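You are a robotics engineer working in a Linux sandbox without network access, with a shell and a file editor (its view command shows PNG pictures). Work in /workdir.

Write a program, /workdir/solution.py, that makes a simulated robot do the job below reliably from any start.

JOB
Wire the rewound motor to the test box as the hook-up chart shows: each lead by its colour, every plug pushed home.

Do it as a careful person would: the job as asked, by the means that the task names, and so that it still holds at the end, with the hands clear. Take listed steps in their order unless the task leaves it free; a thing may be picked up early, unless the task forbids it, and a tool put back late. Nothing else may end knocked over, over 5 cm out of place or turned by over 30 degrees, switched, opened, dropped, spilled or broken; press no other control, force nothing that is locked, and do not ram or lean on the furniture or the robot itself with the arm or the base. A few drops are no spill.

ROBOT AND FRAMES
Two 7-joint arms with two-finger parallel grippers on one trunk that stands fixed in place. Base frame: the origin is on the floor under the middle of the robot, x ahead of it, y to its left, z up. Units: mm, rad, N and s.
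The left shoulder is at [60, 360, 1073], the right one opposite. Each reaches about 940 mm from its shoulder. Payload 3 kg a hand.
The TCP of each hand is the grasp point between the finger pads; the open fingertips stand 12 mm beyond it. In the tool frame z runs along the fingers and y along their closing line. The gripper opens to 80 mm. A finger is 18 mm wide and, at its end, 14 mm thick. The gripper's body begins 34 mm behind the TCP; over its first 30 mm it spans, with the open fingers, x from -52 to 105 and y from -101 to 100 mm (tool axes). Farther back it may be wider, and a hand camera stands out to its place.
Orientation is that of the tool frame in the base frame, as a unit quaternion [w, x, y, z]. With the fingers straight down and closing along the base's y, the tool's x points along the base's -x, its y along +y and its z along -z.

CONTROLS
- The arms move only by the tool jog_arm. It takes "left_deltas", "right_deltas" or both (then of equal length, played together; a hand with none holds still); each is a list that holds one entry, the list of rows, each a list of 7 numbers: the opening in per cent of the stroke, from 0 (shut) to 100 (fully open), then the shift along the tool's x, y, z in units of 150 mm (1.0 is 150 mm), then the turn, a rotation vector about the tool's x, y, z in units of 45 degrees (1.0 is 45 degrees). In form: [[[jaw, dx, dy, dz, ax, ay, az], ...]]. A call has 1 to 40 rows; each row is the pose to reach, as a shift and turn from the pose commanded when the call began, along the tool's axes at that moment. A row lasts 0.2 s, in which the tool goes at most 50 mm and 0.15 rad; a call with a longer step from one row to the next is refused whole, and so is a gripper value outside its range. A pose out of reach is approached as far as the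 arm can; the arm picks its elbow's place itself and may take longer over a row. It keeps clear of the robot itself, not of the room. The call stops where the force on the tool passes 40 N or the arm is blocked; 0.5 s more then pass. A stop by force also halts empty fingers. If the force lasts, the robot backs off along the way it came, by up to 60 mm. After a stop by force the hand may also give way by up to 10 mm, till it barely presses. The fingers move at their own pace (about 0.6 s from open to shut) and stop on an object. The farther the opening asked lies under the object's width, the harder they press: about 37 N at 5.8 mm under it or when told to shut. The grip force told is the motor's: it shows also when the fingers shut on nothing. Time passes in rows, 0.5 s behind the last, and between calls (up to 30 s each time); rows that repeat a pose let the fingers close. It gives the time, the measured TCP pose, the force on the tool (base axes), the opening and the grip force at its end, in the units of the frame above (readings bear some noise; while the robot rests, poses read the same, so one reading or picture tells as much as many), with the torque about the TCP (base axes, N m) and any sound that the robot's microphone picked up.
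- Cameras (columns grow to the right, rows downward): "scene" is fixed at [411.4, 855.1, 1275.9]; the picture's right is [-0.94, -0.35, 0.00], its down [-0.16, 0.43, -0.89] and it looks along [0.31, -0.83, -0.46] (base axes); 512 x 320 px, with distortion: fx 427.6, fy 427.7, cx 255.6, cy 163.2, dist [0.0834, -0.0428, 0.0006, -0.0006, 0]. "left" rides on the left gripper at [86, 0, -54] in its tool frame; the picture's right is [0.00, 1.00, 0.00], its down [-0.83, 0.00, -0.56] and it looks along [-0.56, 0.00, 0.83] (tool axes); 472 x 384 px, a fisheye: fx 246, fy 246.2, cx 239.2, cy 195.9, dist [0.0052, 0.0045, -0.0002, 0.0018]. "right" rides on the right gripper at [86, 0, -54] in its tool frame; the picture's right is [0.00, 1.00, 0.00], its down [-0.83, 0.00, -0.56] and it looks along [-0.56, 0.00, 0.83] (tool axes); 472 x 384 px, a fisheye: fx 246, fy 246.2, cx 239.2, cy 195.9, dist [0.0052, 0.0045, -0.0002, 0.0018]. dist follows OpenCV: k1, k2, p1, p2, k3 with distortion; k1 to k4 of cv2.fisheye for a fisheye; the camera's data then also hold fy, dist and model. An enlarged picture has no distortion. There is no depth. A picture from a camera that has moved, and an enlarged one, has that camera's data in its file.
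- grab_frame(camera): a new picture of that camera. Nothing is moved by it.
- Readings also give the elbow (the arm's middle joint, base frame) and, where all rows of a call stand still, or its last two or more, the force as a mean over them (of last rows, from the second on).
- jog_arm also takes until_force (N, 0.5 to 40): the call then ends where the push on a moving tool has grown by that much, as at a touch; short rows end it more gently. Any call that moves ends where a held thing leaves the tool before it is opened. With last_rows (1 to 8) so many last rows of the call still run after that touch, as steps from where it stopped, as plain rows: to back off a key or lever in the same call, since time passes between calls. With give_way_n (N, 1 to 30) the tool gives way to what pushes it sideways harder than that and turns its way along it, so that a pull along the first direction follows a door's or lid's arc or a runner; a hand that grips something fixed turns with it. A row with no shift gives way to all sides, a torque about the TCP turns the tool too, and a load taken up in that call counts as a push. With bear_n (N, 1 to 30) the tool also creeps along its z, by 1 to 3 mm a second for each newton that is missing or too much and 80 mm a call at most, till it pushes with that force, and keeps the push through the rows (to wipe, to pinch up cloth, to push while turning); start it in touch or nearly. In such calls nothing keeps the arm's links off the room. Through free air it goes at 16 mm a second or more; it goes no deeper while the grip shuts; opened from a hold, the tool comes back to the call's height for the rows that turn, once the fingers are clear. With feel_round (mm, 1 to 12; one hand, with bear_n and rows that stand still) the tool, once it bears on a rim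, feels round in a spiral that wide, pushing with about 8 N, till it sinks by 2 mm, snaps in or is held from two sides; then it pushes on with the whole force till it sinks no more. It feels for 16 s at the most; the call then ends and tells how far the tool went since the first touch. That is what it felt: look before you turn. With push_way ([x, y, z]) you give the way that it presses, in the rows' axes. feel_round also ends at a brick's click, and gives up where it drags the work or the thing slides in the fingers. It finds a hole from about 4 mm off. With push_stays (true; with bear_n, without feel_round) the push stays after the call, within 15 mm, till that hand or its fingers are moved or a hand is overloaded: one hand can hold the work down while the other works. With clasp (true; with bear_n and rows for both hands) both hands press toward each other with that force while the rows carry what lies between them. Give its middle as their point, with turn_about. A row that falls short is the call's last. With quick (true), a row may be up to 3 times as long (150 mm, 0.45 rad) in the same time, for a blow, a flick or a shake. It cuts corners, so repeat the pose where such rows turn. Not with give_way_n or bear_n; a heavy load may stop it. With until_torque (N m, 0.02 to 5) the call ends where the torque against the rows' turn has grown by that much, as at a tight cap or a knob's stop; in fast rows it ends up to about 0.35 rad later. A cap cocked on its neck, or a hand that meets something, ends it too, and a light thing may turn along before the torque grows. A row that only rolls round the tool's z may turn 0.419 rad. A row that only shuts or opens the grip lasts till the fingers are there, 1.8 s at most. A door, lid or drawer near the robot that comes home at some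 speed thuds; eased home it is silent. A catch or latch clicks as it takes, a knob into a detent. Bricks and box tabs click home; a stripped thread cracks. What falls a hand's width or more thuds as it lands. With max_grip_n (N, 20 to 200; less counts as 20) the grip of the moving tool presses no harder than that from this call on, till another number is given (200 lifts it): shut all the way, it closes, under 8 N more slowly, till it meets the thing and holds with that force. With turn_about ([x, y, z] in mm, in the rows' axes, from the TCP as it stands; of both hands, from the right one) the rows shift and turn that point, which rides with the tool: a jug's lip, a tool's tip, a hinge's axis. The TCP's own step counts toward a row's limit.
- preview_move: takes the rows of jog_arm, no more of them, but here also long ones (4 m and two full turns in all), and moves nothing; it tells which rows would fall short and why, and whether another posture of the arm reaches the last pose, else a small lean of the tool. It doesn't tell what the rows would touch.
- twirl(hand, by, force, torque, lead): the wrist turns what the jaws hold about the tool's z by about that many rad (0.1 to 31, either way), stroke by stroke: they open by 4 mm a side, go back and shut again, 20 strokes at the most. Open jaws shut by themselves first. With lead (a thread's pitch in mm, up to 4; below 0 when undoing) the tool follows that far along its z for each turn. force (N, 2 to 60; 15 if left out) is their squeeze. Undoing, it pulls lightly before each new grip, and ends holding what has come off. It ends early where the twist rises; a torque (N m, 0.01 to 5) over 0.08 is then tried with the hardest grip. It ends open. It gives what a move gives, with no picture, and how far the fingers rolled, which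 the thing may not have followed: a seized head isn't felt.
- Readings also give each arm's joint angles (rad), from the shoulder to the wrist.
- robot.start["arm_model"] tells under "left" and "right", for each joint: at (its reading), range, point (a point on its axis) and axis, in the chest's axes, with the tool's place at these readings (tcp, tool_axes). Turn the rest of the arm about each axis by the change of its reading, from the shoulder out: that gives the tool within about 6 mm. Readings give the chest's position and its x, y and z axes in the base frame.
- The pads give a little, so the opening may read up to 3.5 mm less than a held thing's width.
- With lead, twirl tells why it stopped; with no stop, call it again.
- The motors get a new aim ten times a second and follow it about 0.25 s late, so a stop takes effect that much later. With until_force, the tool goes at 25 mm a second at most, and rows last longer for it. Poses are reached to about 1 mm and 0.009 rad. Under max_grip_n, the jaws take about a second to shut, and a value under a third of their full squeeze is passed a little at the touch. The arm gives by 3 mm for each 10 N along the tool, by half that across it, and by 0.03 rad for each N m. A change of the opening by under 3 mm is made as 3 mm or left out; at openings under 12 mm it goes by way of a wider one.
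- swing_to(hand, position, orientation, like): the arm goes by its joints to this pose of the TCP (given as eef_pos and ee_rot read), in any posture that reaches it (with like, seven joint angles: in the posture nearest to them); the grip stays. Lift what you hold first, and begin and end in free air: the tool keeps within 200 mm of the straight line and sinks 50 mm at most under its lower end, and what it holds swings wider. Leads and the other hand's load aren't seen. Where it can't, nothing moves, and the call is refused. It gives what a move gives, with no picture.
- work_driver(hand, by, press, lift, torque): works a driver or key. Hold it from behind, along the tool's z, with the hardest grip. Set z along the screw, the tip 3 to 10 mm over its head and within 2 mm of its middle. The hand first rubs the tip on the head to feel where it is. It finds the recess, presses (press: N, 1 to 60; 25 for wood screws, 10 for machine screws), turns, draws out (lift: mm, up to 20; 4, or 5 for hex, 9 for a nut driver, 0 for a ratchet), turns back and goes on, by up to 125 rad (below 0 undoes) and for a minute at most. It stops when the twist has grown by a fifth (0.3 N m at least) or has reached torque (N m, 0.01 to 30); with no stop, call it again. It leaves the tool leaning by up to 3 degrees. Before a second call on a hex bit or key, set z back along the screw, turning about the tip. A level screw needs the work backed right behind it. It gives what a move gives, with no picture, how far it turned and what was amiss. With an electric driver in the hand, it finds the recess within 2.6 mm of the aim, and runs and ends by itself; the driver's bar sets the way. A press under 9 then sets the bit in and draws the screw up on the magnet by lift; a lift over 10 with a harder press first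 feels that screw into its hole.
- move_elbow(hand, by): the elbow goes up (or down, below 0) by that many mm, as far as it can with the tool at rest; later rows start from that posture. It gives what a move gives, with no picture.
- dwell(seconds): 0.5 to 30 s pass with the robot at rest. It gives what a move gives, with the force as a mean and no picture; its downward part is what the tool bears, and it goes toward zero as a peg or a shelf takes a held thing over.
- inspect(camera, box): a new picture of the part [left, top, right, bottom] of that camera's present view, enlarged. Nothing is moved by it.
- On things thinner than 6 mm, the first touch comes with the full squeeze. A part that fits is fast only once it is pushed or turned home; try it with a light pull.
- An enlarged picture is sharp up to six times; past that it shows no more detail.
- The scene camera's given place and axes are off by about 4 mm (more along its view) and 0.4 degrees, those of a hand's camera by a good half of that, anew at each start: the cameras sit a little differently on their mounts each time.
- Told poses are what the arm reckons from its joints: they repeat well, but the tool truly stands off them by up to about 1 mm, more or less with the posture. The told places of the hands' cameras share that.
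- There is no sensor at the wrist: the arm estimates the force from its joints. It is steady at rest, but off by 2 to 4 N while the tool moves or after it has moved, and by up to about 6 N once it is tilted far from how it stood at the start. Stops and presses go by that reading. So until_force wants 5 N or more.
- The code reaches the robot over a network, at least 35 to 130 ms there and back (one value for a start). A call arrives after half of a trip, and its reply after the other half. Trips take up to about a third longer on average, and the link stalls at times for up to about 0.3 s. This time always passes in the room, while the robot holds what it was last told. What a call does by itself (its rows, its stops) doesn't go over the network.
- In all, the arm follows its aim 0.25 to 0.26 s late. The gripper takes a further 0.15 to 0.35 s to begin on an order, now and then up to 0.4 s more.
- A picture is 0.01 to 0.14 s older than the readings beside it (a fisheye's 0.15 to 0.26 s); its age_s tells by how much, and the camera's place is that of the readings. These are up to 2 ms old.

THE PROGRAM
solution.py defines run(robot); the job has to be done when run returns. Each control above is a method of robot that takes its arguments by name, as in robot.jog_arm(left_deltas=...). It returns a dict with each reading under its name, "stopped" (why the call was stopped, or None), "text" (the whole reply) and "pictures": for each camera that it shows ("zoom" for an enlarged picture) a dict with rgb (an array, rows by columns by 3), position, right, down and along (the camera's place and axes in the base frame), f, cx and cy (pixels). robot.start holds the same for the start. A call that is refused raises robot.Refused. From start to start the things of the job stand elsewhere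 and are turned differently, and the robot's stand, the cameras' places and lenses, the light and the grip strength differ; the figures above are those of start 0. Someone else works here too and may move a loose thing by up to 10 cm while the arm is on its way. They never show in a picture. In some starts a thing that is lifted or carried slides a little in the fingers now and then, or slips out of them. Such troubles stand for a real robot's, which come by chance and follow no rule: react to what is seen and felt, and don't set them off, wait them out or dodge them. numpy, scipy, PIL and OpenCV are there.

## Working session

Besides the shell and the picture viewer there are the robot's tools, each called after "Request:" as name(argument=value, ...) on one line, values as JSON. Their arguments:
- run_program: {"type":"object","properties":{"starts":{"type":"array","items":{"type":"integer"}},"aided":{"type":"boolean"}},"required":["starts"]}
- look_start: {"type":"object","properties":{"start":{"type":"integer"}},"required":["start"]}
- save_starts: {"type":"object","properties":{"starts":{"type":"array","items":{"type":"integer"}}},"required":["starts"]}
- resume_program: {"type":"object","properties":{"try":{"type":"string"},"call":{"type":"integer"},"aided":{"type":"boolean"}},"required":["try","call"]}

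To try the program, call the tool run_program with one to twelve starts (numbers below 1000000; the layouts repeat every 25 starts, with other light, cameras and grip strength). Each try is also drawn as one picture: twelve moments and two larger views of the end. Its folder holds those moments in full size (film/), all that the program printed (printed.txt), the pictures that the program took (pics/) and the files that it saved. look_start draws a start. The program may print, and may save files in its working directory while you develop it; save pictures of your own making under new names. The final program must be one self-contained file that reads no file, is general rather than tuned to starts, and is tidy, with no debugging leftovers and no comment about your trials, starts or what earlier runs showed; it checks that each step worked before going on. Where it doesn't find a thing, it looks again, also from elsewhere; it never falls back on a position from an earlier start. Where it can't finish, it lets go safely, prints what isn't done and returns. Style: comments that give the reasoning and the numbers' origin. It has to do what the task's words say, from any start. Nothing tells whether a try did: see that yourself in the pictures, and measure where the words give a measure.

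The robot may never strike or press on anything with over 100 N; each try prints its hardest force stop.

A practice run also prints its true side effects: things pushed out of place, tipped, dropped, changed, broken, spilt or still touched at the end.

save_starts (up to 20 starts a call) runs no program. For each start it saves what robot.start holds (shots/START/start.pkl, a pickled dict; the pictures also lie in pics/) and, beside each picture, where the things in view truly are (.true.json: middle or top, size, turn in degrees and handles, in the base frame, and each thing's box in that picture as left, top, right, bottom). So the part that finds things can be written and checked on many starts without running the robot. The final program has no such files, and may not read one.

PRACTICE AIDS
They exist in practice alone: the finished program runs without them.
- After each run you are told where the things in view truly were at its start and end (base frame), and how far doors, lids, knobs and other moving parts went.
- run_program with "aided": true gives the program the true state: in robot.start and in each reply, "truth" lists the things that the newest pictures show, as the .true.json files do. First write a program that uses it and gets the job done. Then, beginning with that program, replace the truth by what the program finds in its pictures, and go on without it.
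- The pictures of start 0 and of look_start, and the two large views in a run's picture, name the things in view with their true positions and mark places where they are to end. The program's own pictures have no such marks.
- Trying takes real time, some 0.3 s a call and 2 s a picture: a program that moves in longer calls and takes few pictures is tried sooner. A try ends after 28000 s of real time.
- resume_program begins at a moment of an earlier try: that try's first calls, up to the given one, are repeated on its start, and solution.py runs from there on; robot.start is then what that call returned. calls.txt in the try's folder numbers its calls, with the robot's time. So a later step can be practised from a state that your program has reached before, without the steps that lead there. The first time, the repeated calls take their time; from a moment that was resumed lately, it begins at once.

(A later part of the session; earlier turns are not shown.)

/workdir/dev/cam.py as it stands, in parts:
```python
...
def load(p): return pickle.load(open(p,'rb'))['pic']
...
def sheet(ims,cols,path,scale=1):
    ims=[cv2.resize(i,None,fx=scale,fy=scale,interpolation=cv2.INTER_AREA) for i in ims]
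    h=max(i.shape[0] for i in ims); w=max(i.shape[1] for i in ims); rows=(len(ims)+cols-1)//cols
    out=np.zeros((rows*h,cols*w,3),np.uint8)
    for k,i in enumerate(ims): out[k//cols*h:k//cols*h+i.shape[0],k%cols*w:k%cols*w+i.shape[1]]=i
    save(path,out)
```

```bash
cd /workdir && ls -la . dev runs shots && cat dev/base.py dev/cam.py dev/kin.py
```

```text
.:
total 32
drwxr-xr-x  7 agent agent 4096 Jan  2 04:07 .
drwxr-xr-x 22 root  root  4096 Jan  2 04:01 ..
drwxr-xr-x  2 agent agent 4096 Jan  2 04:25 dev
drwxr-xr-x  2 agent agent 4096 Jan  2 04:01 pics
drwxr-xr-x 13 agent agent 4096 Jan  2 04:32 runs
drwxr-xr-x 14 agent agent 4096 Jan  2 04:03 shots
-rw-r--r--  1 agent agent 3927 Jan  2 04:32 solution.py
drwxr-xr-x  3 agent agent 4096 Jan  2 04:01 start0

dev:
total 7492
drwxr-xr-x 2 agent agent    4096 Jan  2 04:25 .
drwxr-xr-x 7 agent agent    4096 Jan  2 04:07 ..
-rw-r--r-- 1 agent agent    2580 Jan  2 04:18 base.py
-rw-r--r-- 1 agent agent    3042 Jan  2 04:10 cam.py
-rw-r--r-- 1 agent agent    1416 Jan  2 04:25 kin.py
-rw-r--r-- 1 agent agent 1154873 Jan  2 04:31 m1.png
-rw-r--r-- 1 agent agent 3258787 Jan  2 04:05 m2.png
-rw-r--r-- 1 agent agent 3204001 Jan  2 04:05 m3.png
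-rw-r--r-- 1 agent agent     573 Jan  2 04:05 mont.py
-rw-r--r-- 1 agent agent     228 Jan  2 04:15 show.py
-rw-r--r-- 1 agent agent    1071 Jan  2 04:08 t1.py
-rw-r--r-- 1 agent agent     611 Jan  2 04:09 t2.py
-rw-r--r-- 1 agent agent     353 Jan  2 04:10 t3.py
-rw-r--r-- 1 agent agent     476 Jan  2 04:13 t4.py
-rw-r--r-- 1 agent agent     889 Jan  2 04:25 t5.py

runs:
total 52
drwxr-xr-x 13 agent agent 4096 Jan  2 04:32 .
drwxr-xr-x  7 agent agent 4096 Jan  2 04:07 ..
drwxr-xr-x  3 agent agent 4096 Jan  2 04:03 002_start1
drwxr-xr-x  4 agent agent 4096 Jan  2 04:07 003_start0
drwxr-xr-x  4 agent agent 4096 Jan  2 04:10 004_start0
drwxr-xr-x  4 agent agent 4096 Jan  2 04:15 005_start0
drwxr-xr-x  4 agent agent 4096 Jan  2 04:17 006_start0
drwxr-xr-x  4 agent agent 4096 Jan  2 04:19 007_start0
drwxr-xr-x  4 agent agent 4096 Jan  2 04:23 008_start0
drwxr-xr-x  4 agent agent 4096 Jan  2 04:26 009_start0
drwxr-xr-x  4 agent agent 4096 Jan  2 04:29 010_start0
drwxr-xr-x  4 agent agent 4096 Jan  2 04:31 011_start0
drwxr-xr-x  4 agent agent 4096 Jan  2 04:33 012_start0

shots:
total 56
drwxr-xr-x 14 agent agent 4096 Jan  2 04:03 .
drwxr-xr-x  7 agent agent 4096 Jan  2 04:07 ..
drwxr-xr-x  3 agent agent 4096 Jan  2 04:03 0
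drwxr-xr-x  3 agent agent 4096 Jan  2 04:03 1
drwxr-xr-x  3 agent agent 4096 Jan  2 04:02 10
drwxr-xr-x  3 agent agent 4096 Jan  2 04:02 11
drwxr-xr-x  3 agent agent 4096 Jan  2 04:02 2
drwxr-xr-x  3 agent agent 4096 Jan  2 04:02 3
drwxr-xr-x  3 agent agent 4096 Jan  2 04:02 4
drwxr-xr-x  3 agent agent 4096 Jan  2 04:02 5
drwxr-xr-x  3 agent agent 4096 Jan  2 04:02 6
drwxr-xr-x  3 agent agent 4096 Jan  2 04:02 7
drwxr-xr-x  3 agent agent 4096 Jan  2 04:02 8
drwxr-xr-x  3 agent agent 4096 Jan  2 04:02 9
import numpy as np, cv2, pickle, time
from scipy.spatial.transform import Rotation as Rot
np.set_printoptions(precision=2, suppress=True, linewidth=200)
def unit(v):
    v=np.asarray(v,float); return v/np.linalg.norm(v)
def quat_R(q): return Rot.from_quat([q[1],q[2],q[3],q[0]]).as_matrix()
def R_quat(R):
    q=Rot.from_matrix(R).as_quat(); return [float(q[3]),float(q[0]),float(q[1]),float(q[2])]
def rotv(v): return Rot.from_rotvec(v).as_matrix()
def frame(z,y):
    z=unit(z); y=np.asarray(y,float); y=unit(y-z*(y@z)); return np.column_stack([np.cross(y,z),y,z])
DOWN=frame([0,0,-1],[0,1,0])
class Bot:
    def __init__(s,robot):
        s.r=robot; s.last=robot.start; s.jaw={h:min(100,s.last[h+'_grip_width']/0.8) for h in('left','right')}; s.n=0; s.verbose=True
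    def pose(s,h): return np.array(s.last[h+'_eef_pos'],float), quat_R(s.last[h+'_ee_rot'])
    def call(s,name,**k):
        r=getattr(s.r,name)(**k)
        if 'left_eef_pos' in r: s.last=r
        return r
    def move(s,h,p=None,R=None,jaw=None,step=40,astep=0.13,hold=0,**k):
        p0,R0=s.pose(h)
        p=p0 if p is None else np.asarray(p,float); R=R0 if R is None else R
        if jaw is not None: s.jaw[h]=jaw
        d=R0.T@(p-p0); w=Rot.from_matrix(R0.T@R).as_rotvec()
        n=int(max(1,np.ceil(np.linalg.norm(d)/step),np.ceil(np.linalg.norm(w)/astep)))
        rows=[[float(s.jaw[h])]+list(map(float,d*i/n/150))+list(map(float,w*i/n/(np.pi/4))) for i in range(1,n+1)]
        rows+= [rows[-1]]*hold
        r=s.call('jog_arm',**{h+'_deltas':[rows[:40]]},**k)
        p1,R1=s.pose(h)
        if s.verbose: print('move',h,p1,'err',p1-p,round(np.linalg.norm(Rot.from_matrix(R1.T@R).as_rotvec()),3),'F',r[h+'_force'],'w',r[h+'_grip_width'],r[h+'_gripper_force'],r['stopped'])
        return r
    def keep(s,name,pic):
        pickle.dump({'pic':pic,'state':{k:v for k,v in s.last.items() if k!='pictures'}},open(f'{name}.pkl','wb'))
    def snap(s,cam,name):
        r=s.call('grab_frame',camera=cam); pic=r['pictures'][cam]; s.keep(name,pic); return pic
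    def zoom(s,cam,box,name):
        r=s.call('inspect',camera=cam,box=[int(b) for b in box]); pic=r['pictures']['zoom']; s.keep(name,pic); return pic
Z=np.array([0,0,1.])
def grasp_R(pd,t):
    z=-Z*np.cos(t)+pd*np.sin(t); x=pd*np.cos(t)+Z*np.sin(t)
    return np.column_stack([x,np.cross(z,x),z])
def ins_R(lean,t):
    z=-Z*np.cos(t)-lean*np.sin(t); x=lean*np.cos(t)-Z*np.sin(t)
    return np.column_stack([x,np.cross(z,x),z])
def extra(r): return [l for l in r['text'].split('\n') if not l.startswith(('left_','right_','chest','time'))]
import numpy as np, cv2, pickle
np.set_printoptions(precision=2, suppress=True, linewidth=200)
def axes(pic):
    A=np.array([pic['right'],pic['down'],pic['along']],float)
    u,_,vt=np.linalg.svd(A); return u@vt
def project(pic,P):
    c=(np.asarray(P,float)-pic['position'])@axes(pic).T
    x,y,z=c[...,0],c[...,1],c[...,2]
    m=pic.get('model'); f=pic['f']; fy=pic.get('fy',f)
    if m=='fisheye':
        r=np.hypot(x,y)+1e-9; t=np.arctan2(r,z); k=pic['dist']; t2=t*t
        s=t*(1+t2*(k[0]+t2*(k[1]+t2*(k[2]+t2*k[3]))))/r
        a,b=x*s,y*s
    else:
        a,b=x/z,y/z
        if m=='radial':
            k1,k2,p1,p2,k3=pic['dist']; r2=a*a+b*b; s=1+r2*(k1+r2*(k2+r2*k3))
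            a,b=a*s+2*p1*a*b+p2*(r2+2*a*a), b*s+p1*(r2+2*b*b)+2*p2*a*b
    return np.stack([f*a+pic['cx'],fy*b+pic['cy']],-1)
def ray(pic,uv):
    uv=np.asarray(uv,float); f=pic['f']; fy=pic.get('fy',f)
    a,b=(uv[...,0]-pic['cx'])/f,(uv[...,1]-pic['cy'])/fy
    if pic.get('model')=='fisheye':
        rd=np.hypot(a,b)+1e-12; t=rd.copy(); k=pic['dist']
        for _ in range(6):
            t2=t*t; t=rd/(1+t2*(k[0]+t2*(k[1]+t2*(k[2]+t2*k[3]))))
        d=np.stack([np.sin(t)*a/rd,np.sin(t)*b/rd,np.cos(t)],-1)
    else:
        d=np.stack([a,b,np.ones_like(a)],-1); d/=np.linalg.norm(d,axis=-1,keepdims=True)
    return d@axes(pic)
def ortho(pic,z,x0,x1,y0,y1,s=1.0):
    "top view: rows run to -x, columns to -y"
    X,Y=np.meshgrid(np.arange(x1,x0,-s),np.arange(y1,y0,-s),indexing='ij')
    uv=project(pic,np.stack([X,Y,np.full_like(X,z)],-1)).astype(np.float32)
    return cv2.remap(pic['rgb'],uv[...,0],uv[...,1],cv2.INTER_CUBIC)
def load(p): return pickle.load(open(p,'rb'))['pic']
def tri(rs):
    A=np.zeros((3,3)); b=np.zeros(3)
    for o,d in rs:
        M=np.eye(3)-np.outer(d,d); A+=M; b+=M@o
    p=np.linalg.solve(A,b)
    return p,[np.linalg.norm(np.cross(p-o,d)) for o,d in rs]
def save(p,rgb): cv2.imwrite(p,rgb[...,::-1])
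from scipy.spatial.transform import Rotation as Rot
def quat_R(q): return Rot.from_quat([q[1],q[2],q[3],q[0]]).as_matrix()
def full(p): 
    d=pickle.load(open(p,'rb')); return d['pic'],d['state']
def plane(pic,o,ex,ey,xr,yr,s,grid=20):
    U,V=np.meshgrid(np.arange(xr[0],xr[1],s),np.arange(yr[0],yr[1],s))
    uv=project(pic,o+U[...,None]*ex+V[...,None]*ey).astype(np.float32)
    im=cv2.remap(pic['rgb'],uv[...,0],uv[...,1],cv2.INTER_CUBIC)
    if grid:
        for u in range(int(np.ceil(xr[0]/grid))*grid,int(xr[1]),grid):
            for v in range(int(np.ceil(yr[0]/grid))*grid,int(yr[1]),grid):
                cv2.circle(im,(int(round((u-xr[0])/s)),int(round((v-yr[0])/s))),3 if u==0 and v==0 else 1,(255,0,0),-1)
    return im
def sheet(ims,cols,path,scale=1):
    ims=[cv2.resize(i,None,fx=scale,fy=scale,interpolation=cv2.INTER_AREA) for i in ims]
    h=max(i.shape[0] for i in ims); w=max(i.shape[1] for i in ims); rows=(len(ims)+cols-1)//cols
    out=np.zeros((rows*h,cols*w,3),np.uint8)
    for k,i in enumerate(ims): out[k//cols*h:k//cols*h+i.shape[0],k%cols*w:k%cols*w+i.shape[1]]=i
    save(path,out)
import numpy as np, pickle
from scipy.spatial.transform import Rotation as Rot
class Arm:
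    def __init__(s,st,h):
        m=st['arm_model'][h]; c=np.array(st['chest position'])
        s.q0=np.array(m['at']); s.lim=np.array(m['range']); s.pt=np.array(m['point'])+c
        s.ax=np.array(m['axis']); s.ax/=np.linalg.norm(s.ax,axis=1)[:,None]
        s.tcp=np.array(m['tcp'])+c; s.R=np.array(m['tool_axes']).T
    def fk(s,q):
        q=np.atleast_2d(q); n=len(q); R=np.tile(np.eye(3),(n,1,1)); t=np.zeros((n,3)); P=[];A=[]
        for i in range(7):
            P.append(R@s.pt[i]+t); A.append(R@s.ax[i])
            Ri=Rot.from_rotvec(np.outer(q[:,i]-s.q0[i],s.ax[i])).as_matrix()
            t=t+np.einsum('nij,nj->ni',R,s.pt[i]-Ri@s.pt[i]); R=R@Ri
        return R@s.tcp+t,R@s.R,np.stack(P,1),np.stack(A,1)
    def ik(s,p,R,q,it=60,margin=0.05):
        q=np.array(np.atleast_2d(q),float)
        for _ in range(it):
            pp,RR,P,A=s.fk(q)
            e=np.concatenate([(p-pp)/300,Rot.from_matrix(R@RR.transpose(0,2,1)).as_rotvec()],1)
            J=np.concatenate([np.cross(A,pp[:,None]-P)/300,A],2).transpose(0,2,1)
            dq=(J.transpose(0,2,1)@np.linalg.solve(J@J.transpose(0,2,1)+2e-3*np.eye(6),e[...,None]))[...,0]
            dq*=np.minimum(1,0.4/(np.abs(dq).max(1,keepdims=True)+1e-9))
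            q=np.clip(q+dq,s.lim[:,0]+margin,s.lim[:,1]-margin)
        return q,np.linalg.norm(e,axis=1)
```

```bash
cd /workdir && cat solution.py && cat dev/show.py dev/mont.py && ls shots/0 shots/0/pics && cat shots/0/pics/*left*.true.json | head -80
```

```text
import numpy as np, cv2, pickle, time
from scipy.spatial.transform import Rotation as Rot
np.set_printoptions(precision=2, suppress=True, linewidth=200)
def unit(v):
    v=np.asarray(v,float); return v/np.linalg.norm(v)
def quat_R(q): return Rot.from_quat([q[1],q[2],q[3],q[0]]).as_matrix()
def R_quat(R):
    q=Rot.from_matrix(R).as_quat(); return [float(q[3]),float(q[0]),float(q[1]),float(q[2])]
def rotv(v): return Rot.from_rotvec(v).as_matrix()
def frame(z,y):
    z=unit(z); y=np.asarray(y,float); y=unit(y-z*(y@z)); return np.column_stack([np.cross(y,z),y,z])
DOWN=frame([0,0,-1],[0,1,0])
class Bot:
    def __init__(s,robot):
        s.r=robot; s.last=robot.start; s.jaw={h:min(100,s.last[h+'_grip_width']/0.8) for h in('left','right')}; s.n=0; s.verbose=True
    def pose(s,h): return np.array(s.last[h+'_eef_pos'],float), quat_R(s.last[h+'_ee_rot'])
    def call(s,name,**k):
        r=getattr(s.r,name)(**k)
        if 'left_eef_pos' in r: s.last=r
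        return r
    def move(s,h,p=None,R=None,jaw=None,step=40,astep=0.13,hold=0,**k):
        p0,R0=s.pose(h)
        p=p0 if p is None else np.asarray(p,float); R=R0 if R is None else R
        if jaw is not None: s.jaw[h]=jaw
        d=R0.T@(p-p0); w=Rot.from_matrix(R0.T@R).as_rotvec()
        n=int(max(1,np.ceil(np.linalg.norm(d)/step),np.ceil(np.linalg.norm(w)/astep)))
        rows=[[float(s.jaw[h])]+list(map(float,d*i/n/150))+list(map(float,w*i/n/(np.pi/4))) for i in range(1,n+1)]
        rows+= [rows[-1]]*hold
        r=s.call('jog_arm',**{h+'_deltas':[rows[:40]]},**k)
        p1,R1=s.pose(h)
        if s.verbose: print('move',h,p1,'err',p1-p,round(np.linalg.norm(Rot.from_matrix(R1.T@R).as_rotvec()),3),'F',r[h+'_force'],'w',r[h+'_grip_width'],r[h+'_gripper_force'],r['stopped'])
        return r
    def keep(s,name,pic):
        pickle.dump({'pic':pic,'state':{k:v for k,v in s.last.items() if k!='pictures'}},open(f'{name}.pkl','wb'))
    def snap(s,cam,name):
        r=s.call('grab_frame',camera=cam); pic=r['pictures'][cam]; s.keep(name,pic); return pic
    def zoom(s,cam,box,name):
        r=s.call('inspect',camera=cam,box=[int(b) for b in box]); pic=r['pictures']['zoom']; s.keep(name,pic); return pic
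Z=np.array([0,0,1.])
def grasp_R(pd,t):
    z=-Z*np.cos(t)+pd*np.sin(t); x=pd*np.cos(t)+Z*np.sin(t)
    return np.column_stack([x,np.cross(z,x),z])
def ins_R(lean,t):
    z=-Z*np.cos(t)-lean*np.sin(t); x=lean*np.cos(t)-Z*np.sin(t)
    return np.column_stack([x,np.cross(z,x),z])
def extra(r): return [l for l in r['text'].split('\n') if not l.startswith(('left_','right_','chest','time'))]
def run(robot):
    b=Bot(robot); F=np.diag([-1,-1,1.]); h='right'; b.jaw[h]=0
    tipT=np.array([-37.28,0.13,7.54])
    Ri=ins_R(unit([-1,0,0]),np.radians(90))@F
    S=np.array([646.2,10.6,760])
    cmd=np.array([0,0,50.])
    def tip():
        p,Rr=b.pose(h); return p+Rr@tipT-S
    def go(t,n=1,hold=0,**k):
        nonlocal cmd
        d=Ri.T@(np.array(t,float)-cmd); cmd=np.array(t,float)
        rows=[[0]+list(map(float,d*i/n/150))+[0,0,0] for i in range(1,n+1)]; rows+=[rows[-1]]*hold
        r=b.call('jog_arm',right_deltas=[rows],**k)
        print(t,n,hold,'e',tip()-cmd,r['right_force'],r['time_s'],extra(r)[1:],r['stopped'])
        return r
    print(tip()-cmd)
    for z in (40,30,25,20,16,12): go([0,0,z])
    go([0,0,12],hold=8)
    go([0,0,40]);go([0,0,40],hold=4)
    for z in (30,25,20,16,12): go([0,0,z],n=4,hold=3)
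    for y in (.3,.6,.9,1.5,1.2,.9,.6,0): go([0,y,12],hold=1)
    for x in (.3,.6,.9,1.5,1.2,.9,.6,0): go([x,0,12],hold=1)
    go([0.5,0,6],n=3);go([0.5,0,3],n=3);go([0.5,0,0],n=3);go([0.5,0,-3],n=3);go([0.5,0,-6],n=3);go([0.5,0,-9],n=3)
    b.zoom('right',[190,240,290,350],'g0')
    if tip()[2]<-3:
        r=go([0.5,0,-9],hold=20,bear_n=28,push_way=list(map(float,Ri.T@-Z))); print(r['text'])
        r=b.call('dwell',seconds=1); print(tip(),r['right_force'])
        b.zoom('right',[190,240,290,350],'g1')
import sys
from cam import *
d=sys.argv[1]; cols=int(sys.argv[2]); sc=float(sys.argv[3])
import glob
d=glob.glob(f'/workdir/runs/{d}*')[0]
sheet([load(f'{d}/{n}.pkl')['rgb'] for n in sys.argv[4:]],cols,'/workdir/dev/m1.png',sc)
import sys, cv2, numpy as np
def montage(paths, cols, scale=1.0):
    ims=[cv2.imread(p) for p in paths]
    ims=[cv2.resize(i,None,fx=scale,fy=scale,interpolation=cv2.INTER_CUBIC) for i in ims]
    h=max(i.shape[0] for i in ims); w=max(i.shape[1] for i in ims)
    rows=(len(ims)+cols-1)//cols
    out=np.zeros((rows*h,cols*w,3),np.uint8)
    for k,i in enumerate(ims):
        out[k//cols*h:k//cols*h+i.shape[0],k%cols*w:k%cols*w+i.shape[1]]=i
    return out
if __name__=='__main__':
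    cv2.imwrite(sys.argv[1],montage(sys.argv[4:],int(sys.argv[2]),float(sys.argv[3])))
shots/0:
pics
start.pkl

shots/0/pics:
000_left.json
000_left.png
000_left.true.json
000_right.json
000_right.png
000_right.true.json
000_scene.json
000_scene.png
000_scene.true.json
{"time_s": 0.0, "things": [{"name": "red test lead", "centre": [614.0, 246.0, 722.0], "corners": [[569.0, 180.0, 726.0], [610.0, 166.0, 726.0], [655.0, 286.0, 722.0], [614.0, 306.0, 722.0]], "top_z": 726.0, "box": [145, 68, 254, 137]}, {"name": "red plug", "centre": [560.0, 155.0, 726.0], "size": [12.0, 12.0, 56.0], "yaw": -13.0, "tilt": 90, "foot_top_z": [720.0, 733.0], "box": [113, 59, 156, 81]}, {"name": "red plug", "centre": [602.0, 141.0, 726.0], "size": [12.0, 12.0, 56.0], "yaw": 148.0, "tilt": 90, "foot_top_z": [720.0, 732.0], "box": [109, 91, 149, 111]}, {"name": "blue test lead", "centre": [604.0, -404.0, 723.0], "corners": [[577.0, -329.0, 726.0], [587.0, -459.0, 722.0], [635.0, -454.0, 722.0], [621.0, -325.0, 726.0]], "top_z": 726.0, "box": [-43, 146, -37, 152]}, {"name": "blue plug", "centre": [575.0, -303.0, 726.0], "size": [12.0, 12.0, 56.0], "yaw": 173.0, "tilt": 90, "foot_top_z": [720.0, 732.0], "box": [-40, 121, -32, 131]}, {"name": "blue plug", "centre": [619.0, -300.0, 726.0], "size": [12.0, 12.0, 56.0], "yaw": 116.0, "tilt": 90, "foot_top_z": [720.0, 732.0], "box": [-37, 139, -25, 149]}, {"name": "yellow test lead", "centre": [691.0, 324.0, 722.0], "corners": [[658.0, 251.0, 726.0], [702.0, 245.0, 726.0], [717.0, 382.0, 722.0], [680.0, 384.0, 722.0]], "top_z": 726.0, "box": [210, 134, 310, 177]}, {"name": "yellow plug", "centre": [655.0, 225.0, 726.0], "size": [12.0, 12.0, 56.0], "yaw": -5.0, "tilt": 90, "foot_top_z": [720.0, 733.0], "box": [171, 127, 213, 139]}, {"name": "yellow plug",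 "centre": [698.0, 219.0, 726.0], "size": [12.0, 12.0, 56.0], "yaw": 164.0, "tilt": 90, "foot_top_z": [720.0, 732.0], "box": [171, 156, 210, 167]}, {"name": "black test lead", "centre": [679.0, -416.0, 723.0], "corners": [[654.0, -473.0, 722.0], [697.0, -470.0, 722.0], [707.0, -340.0, 726.0], [663.0, -337.0, 726.0]], "top_z": 726.0, "box": [-45, 157, -24, 182]}, {"name": "black plug", "centre": [665.0, -311.0, 726.0], "size": [12.0, 12.0, 56.0], "yaw": 165.0, "tilt": 90, "foot_top_z": [720.0, 732.0], "box": [-33, 159, -20, 168]}, {"name": "black plug", "centre": [709.0, -315.0, 726.0], "size": [12.0, 12.0, 56.0], "yaw": 5.0, "tilt": 90, "foot_top_z": [720.0, 732.0], "box": [-26, 176, -13, 183]}, {"name": "green test lead", "centre": [799.0, 270.0, 722.0], "corners": [[769.0, 319.0, 722.0], [790.0, 190.0, 726.0], [833.0, 198.0, 726.0], [810.0, 332.0, 722.0]], "top_z": 726.0, "box": [181, 196, 269, 233]}, {"name": "green plug", "centre": [795.0, 165.0, 726.0], "size": [12.0, 12.0, 56.0], "yaw": 15.0, "tilt": 90, "foot_top_z": [720.0, 733.0], "box": [150, 210, 181, 219]}, {"name": "green plug", "centre": [838.0, 172.0, 726.0], "size": [12.0, 12.0, 56.0], "yaw": -176.0, "tilt": 90, "foot_top_z": [720.0, 733.0], "box": [160, 228, 189, 238]}, {"name": "white test lead", "centre": [757.0, -358.0, 723.0], "corners": [[716.0, -403.0, 722.0], [761.0, -415.0, 722.0], [802.0, -292.0, 726.0], [760.0, -278.0, 726.0]], "top_z": 726.0, "box": [-33, 179, 0, 212]}]}
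```

```bash
cd /workdir && python dev/mont.py dev/m1.png 3 0.95 $(for i in 0 1 2 3 4 5 6 7 8 9 10 11; do echo shots/$i/pics/000_scene.png; done) && ls runs/004_start0 runs/012_start0 runs/011_start0
```

```text
runs/004_start0:
calls.txt
film
film.png
g1.pkl
g2.pkl
g3.pkl
g4.pkl
g5.pkl
h1.pkl
h1z.pkl
h2.pkl
h2z.pkl
h3.pkl
pics
printed.txt
solution.py

runs/011_start0:
calls.txt
film
film.png
g0.pkl
g1.pkl
g2.pkl
g3.pkl
g4.pkl
g5.pkl
pics
printed.txt
solution.py

runs/012_start0:
calls.txt
film
film.png
g0.pkl
g1.pkl
pics
printed.txt
solution.py
```

View /workdir/dev/m1.png

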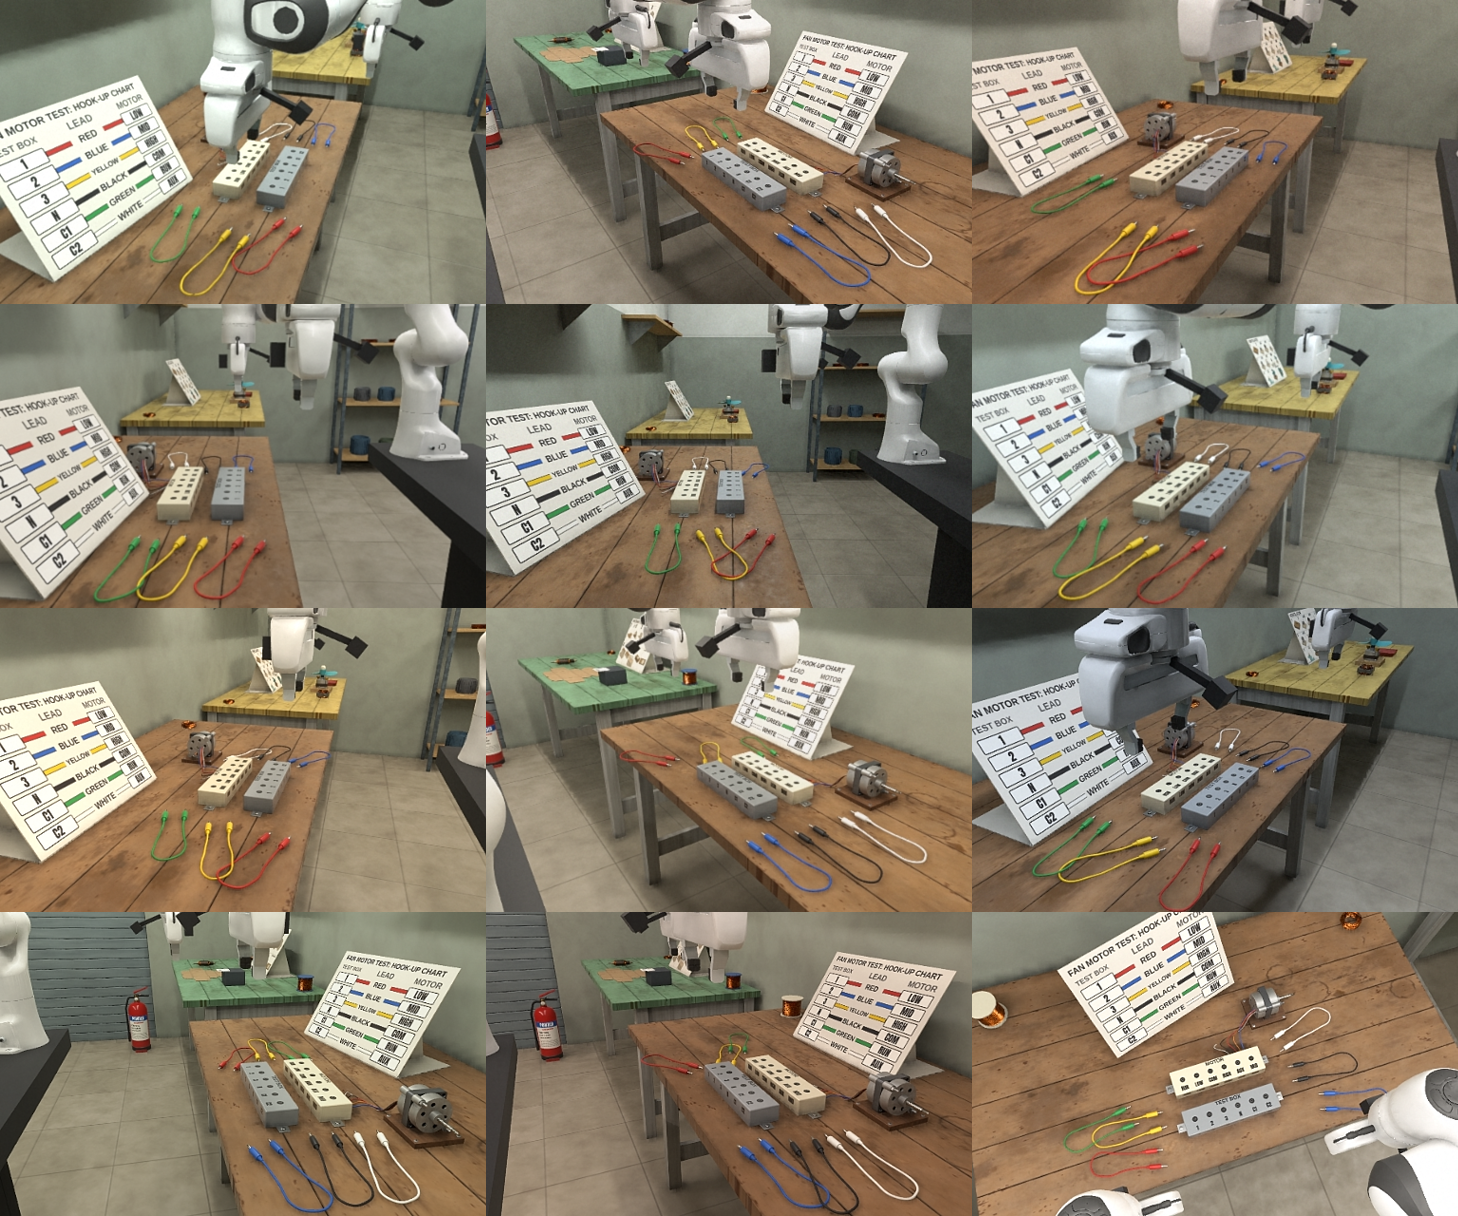

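```bash
cd /workdir && ls runs/005_start0 runs/006_start0 runs/007_start0 runs/008_start0 runs/009_start0 runs/010_start0 | tr '\n' ' '; cd dev; python - <<'E'
from cam import *
import glob
fs=sorted(glob.glob('/workdir/runs/010*/*.pkl'))+sorted(glob.glob('/workdir/runs/011*/*.pkl'))
print(fs)
sheet([load(f)['rgb'] for f in fs[:12]],4,'m1.png',0.75)
E
```

```text
runs/005_start0: calls.txt film film.png g1.pkl g2.pkl g3.pkl g3z.pkl g4z.pkl g5.pkl pics printed.txt solution.py  runs/006_start0: calls.txt film film.png g1.pkl g2.pkl g3.pkl pics printed.txt solution.py  runs/007_start0: calls.txt film film.png g0.pkl g1.pkl g10.pkl g2.pkl g3.pkl g4.pkl g5.pkl g6.pkl g7.pkl g8.pkl g9.pkl pics printed.txt solution.py  runs/008_start0: calls.txt film film.png g0.pkl g1.pkl g2.pkl g3.pkl g4.pkl g5.pkl pics printed.txt solution.py  runs/009_start0: calls.txt film film.png pics printed.txt solution.py  runs/010_start0: calls.txt film film.png g0.pkl g1.pkl g2.pkl g3.pkl g4.pkl g5.pkl pics printed.txt solution.py ['/workdir/runs/010_start0/g0.pkl', '/workdir/runs/010_start0/g1.pkl', '/workdir/runs/010_start0/g2.pkl', '/workdir/runs/010_start0/g3.pkl', '/workdir/runs/010_start0/g4.pkl', '/workdir/runs/010_start0/g5.pkl', '/workdir/runs/011_start0/g0.pkl', '/workdir/runs/011_start0/g1.pkl', '/workdir/runs/011_start0/g2.pkl', '/workdir/runs/011_start0/g3.pkl', '/workdir/runs/011_start0/g4.pkl', '/workdir/runs/011_start0/g5.pkl']
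```

View /workdir/dev/m1.png

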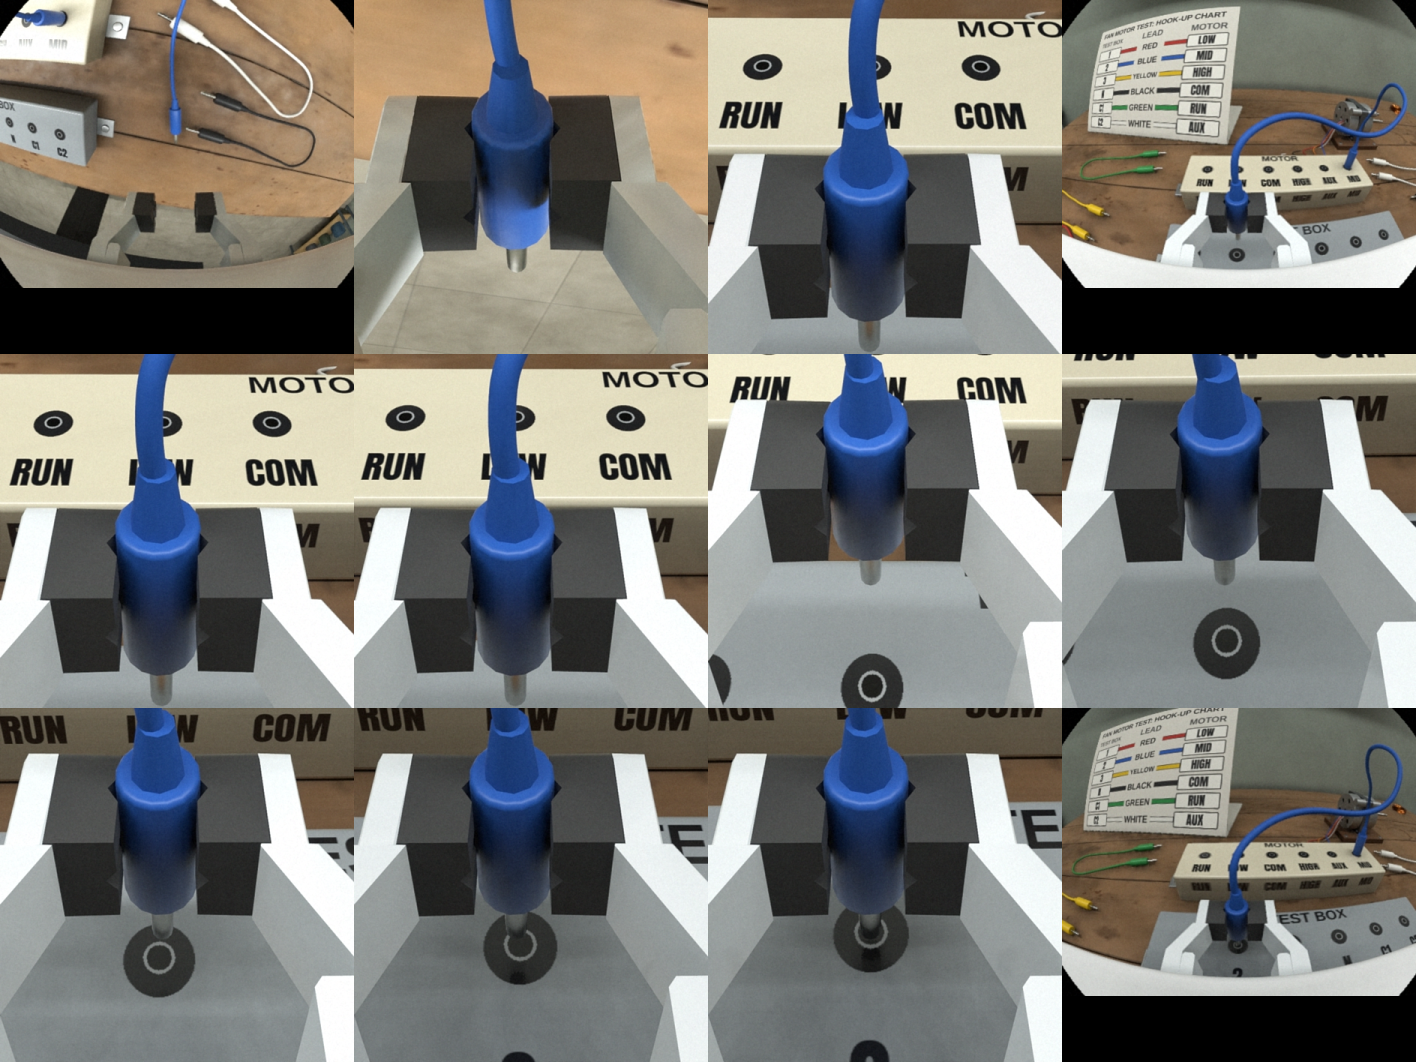

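```bash
cd /workdir/dev; python - <<'E'
from cam import *
fs=['005_start0/g1','005_start0/g2','005_start0/g3','005_start0/g3z','005_start0/g4z','005_start0/g5','007_start0/g1','008_start0/g3']
sheet([load('/workdir/runs/'+f+'.pkl')['rgb'] for f in fs],4,'m1.png',0.75)
E
```

```text
(no output)
```

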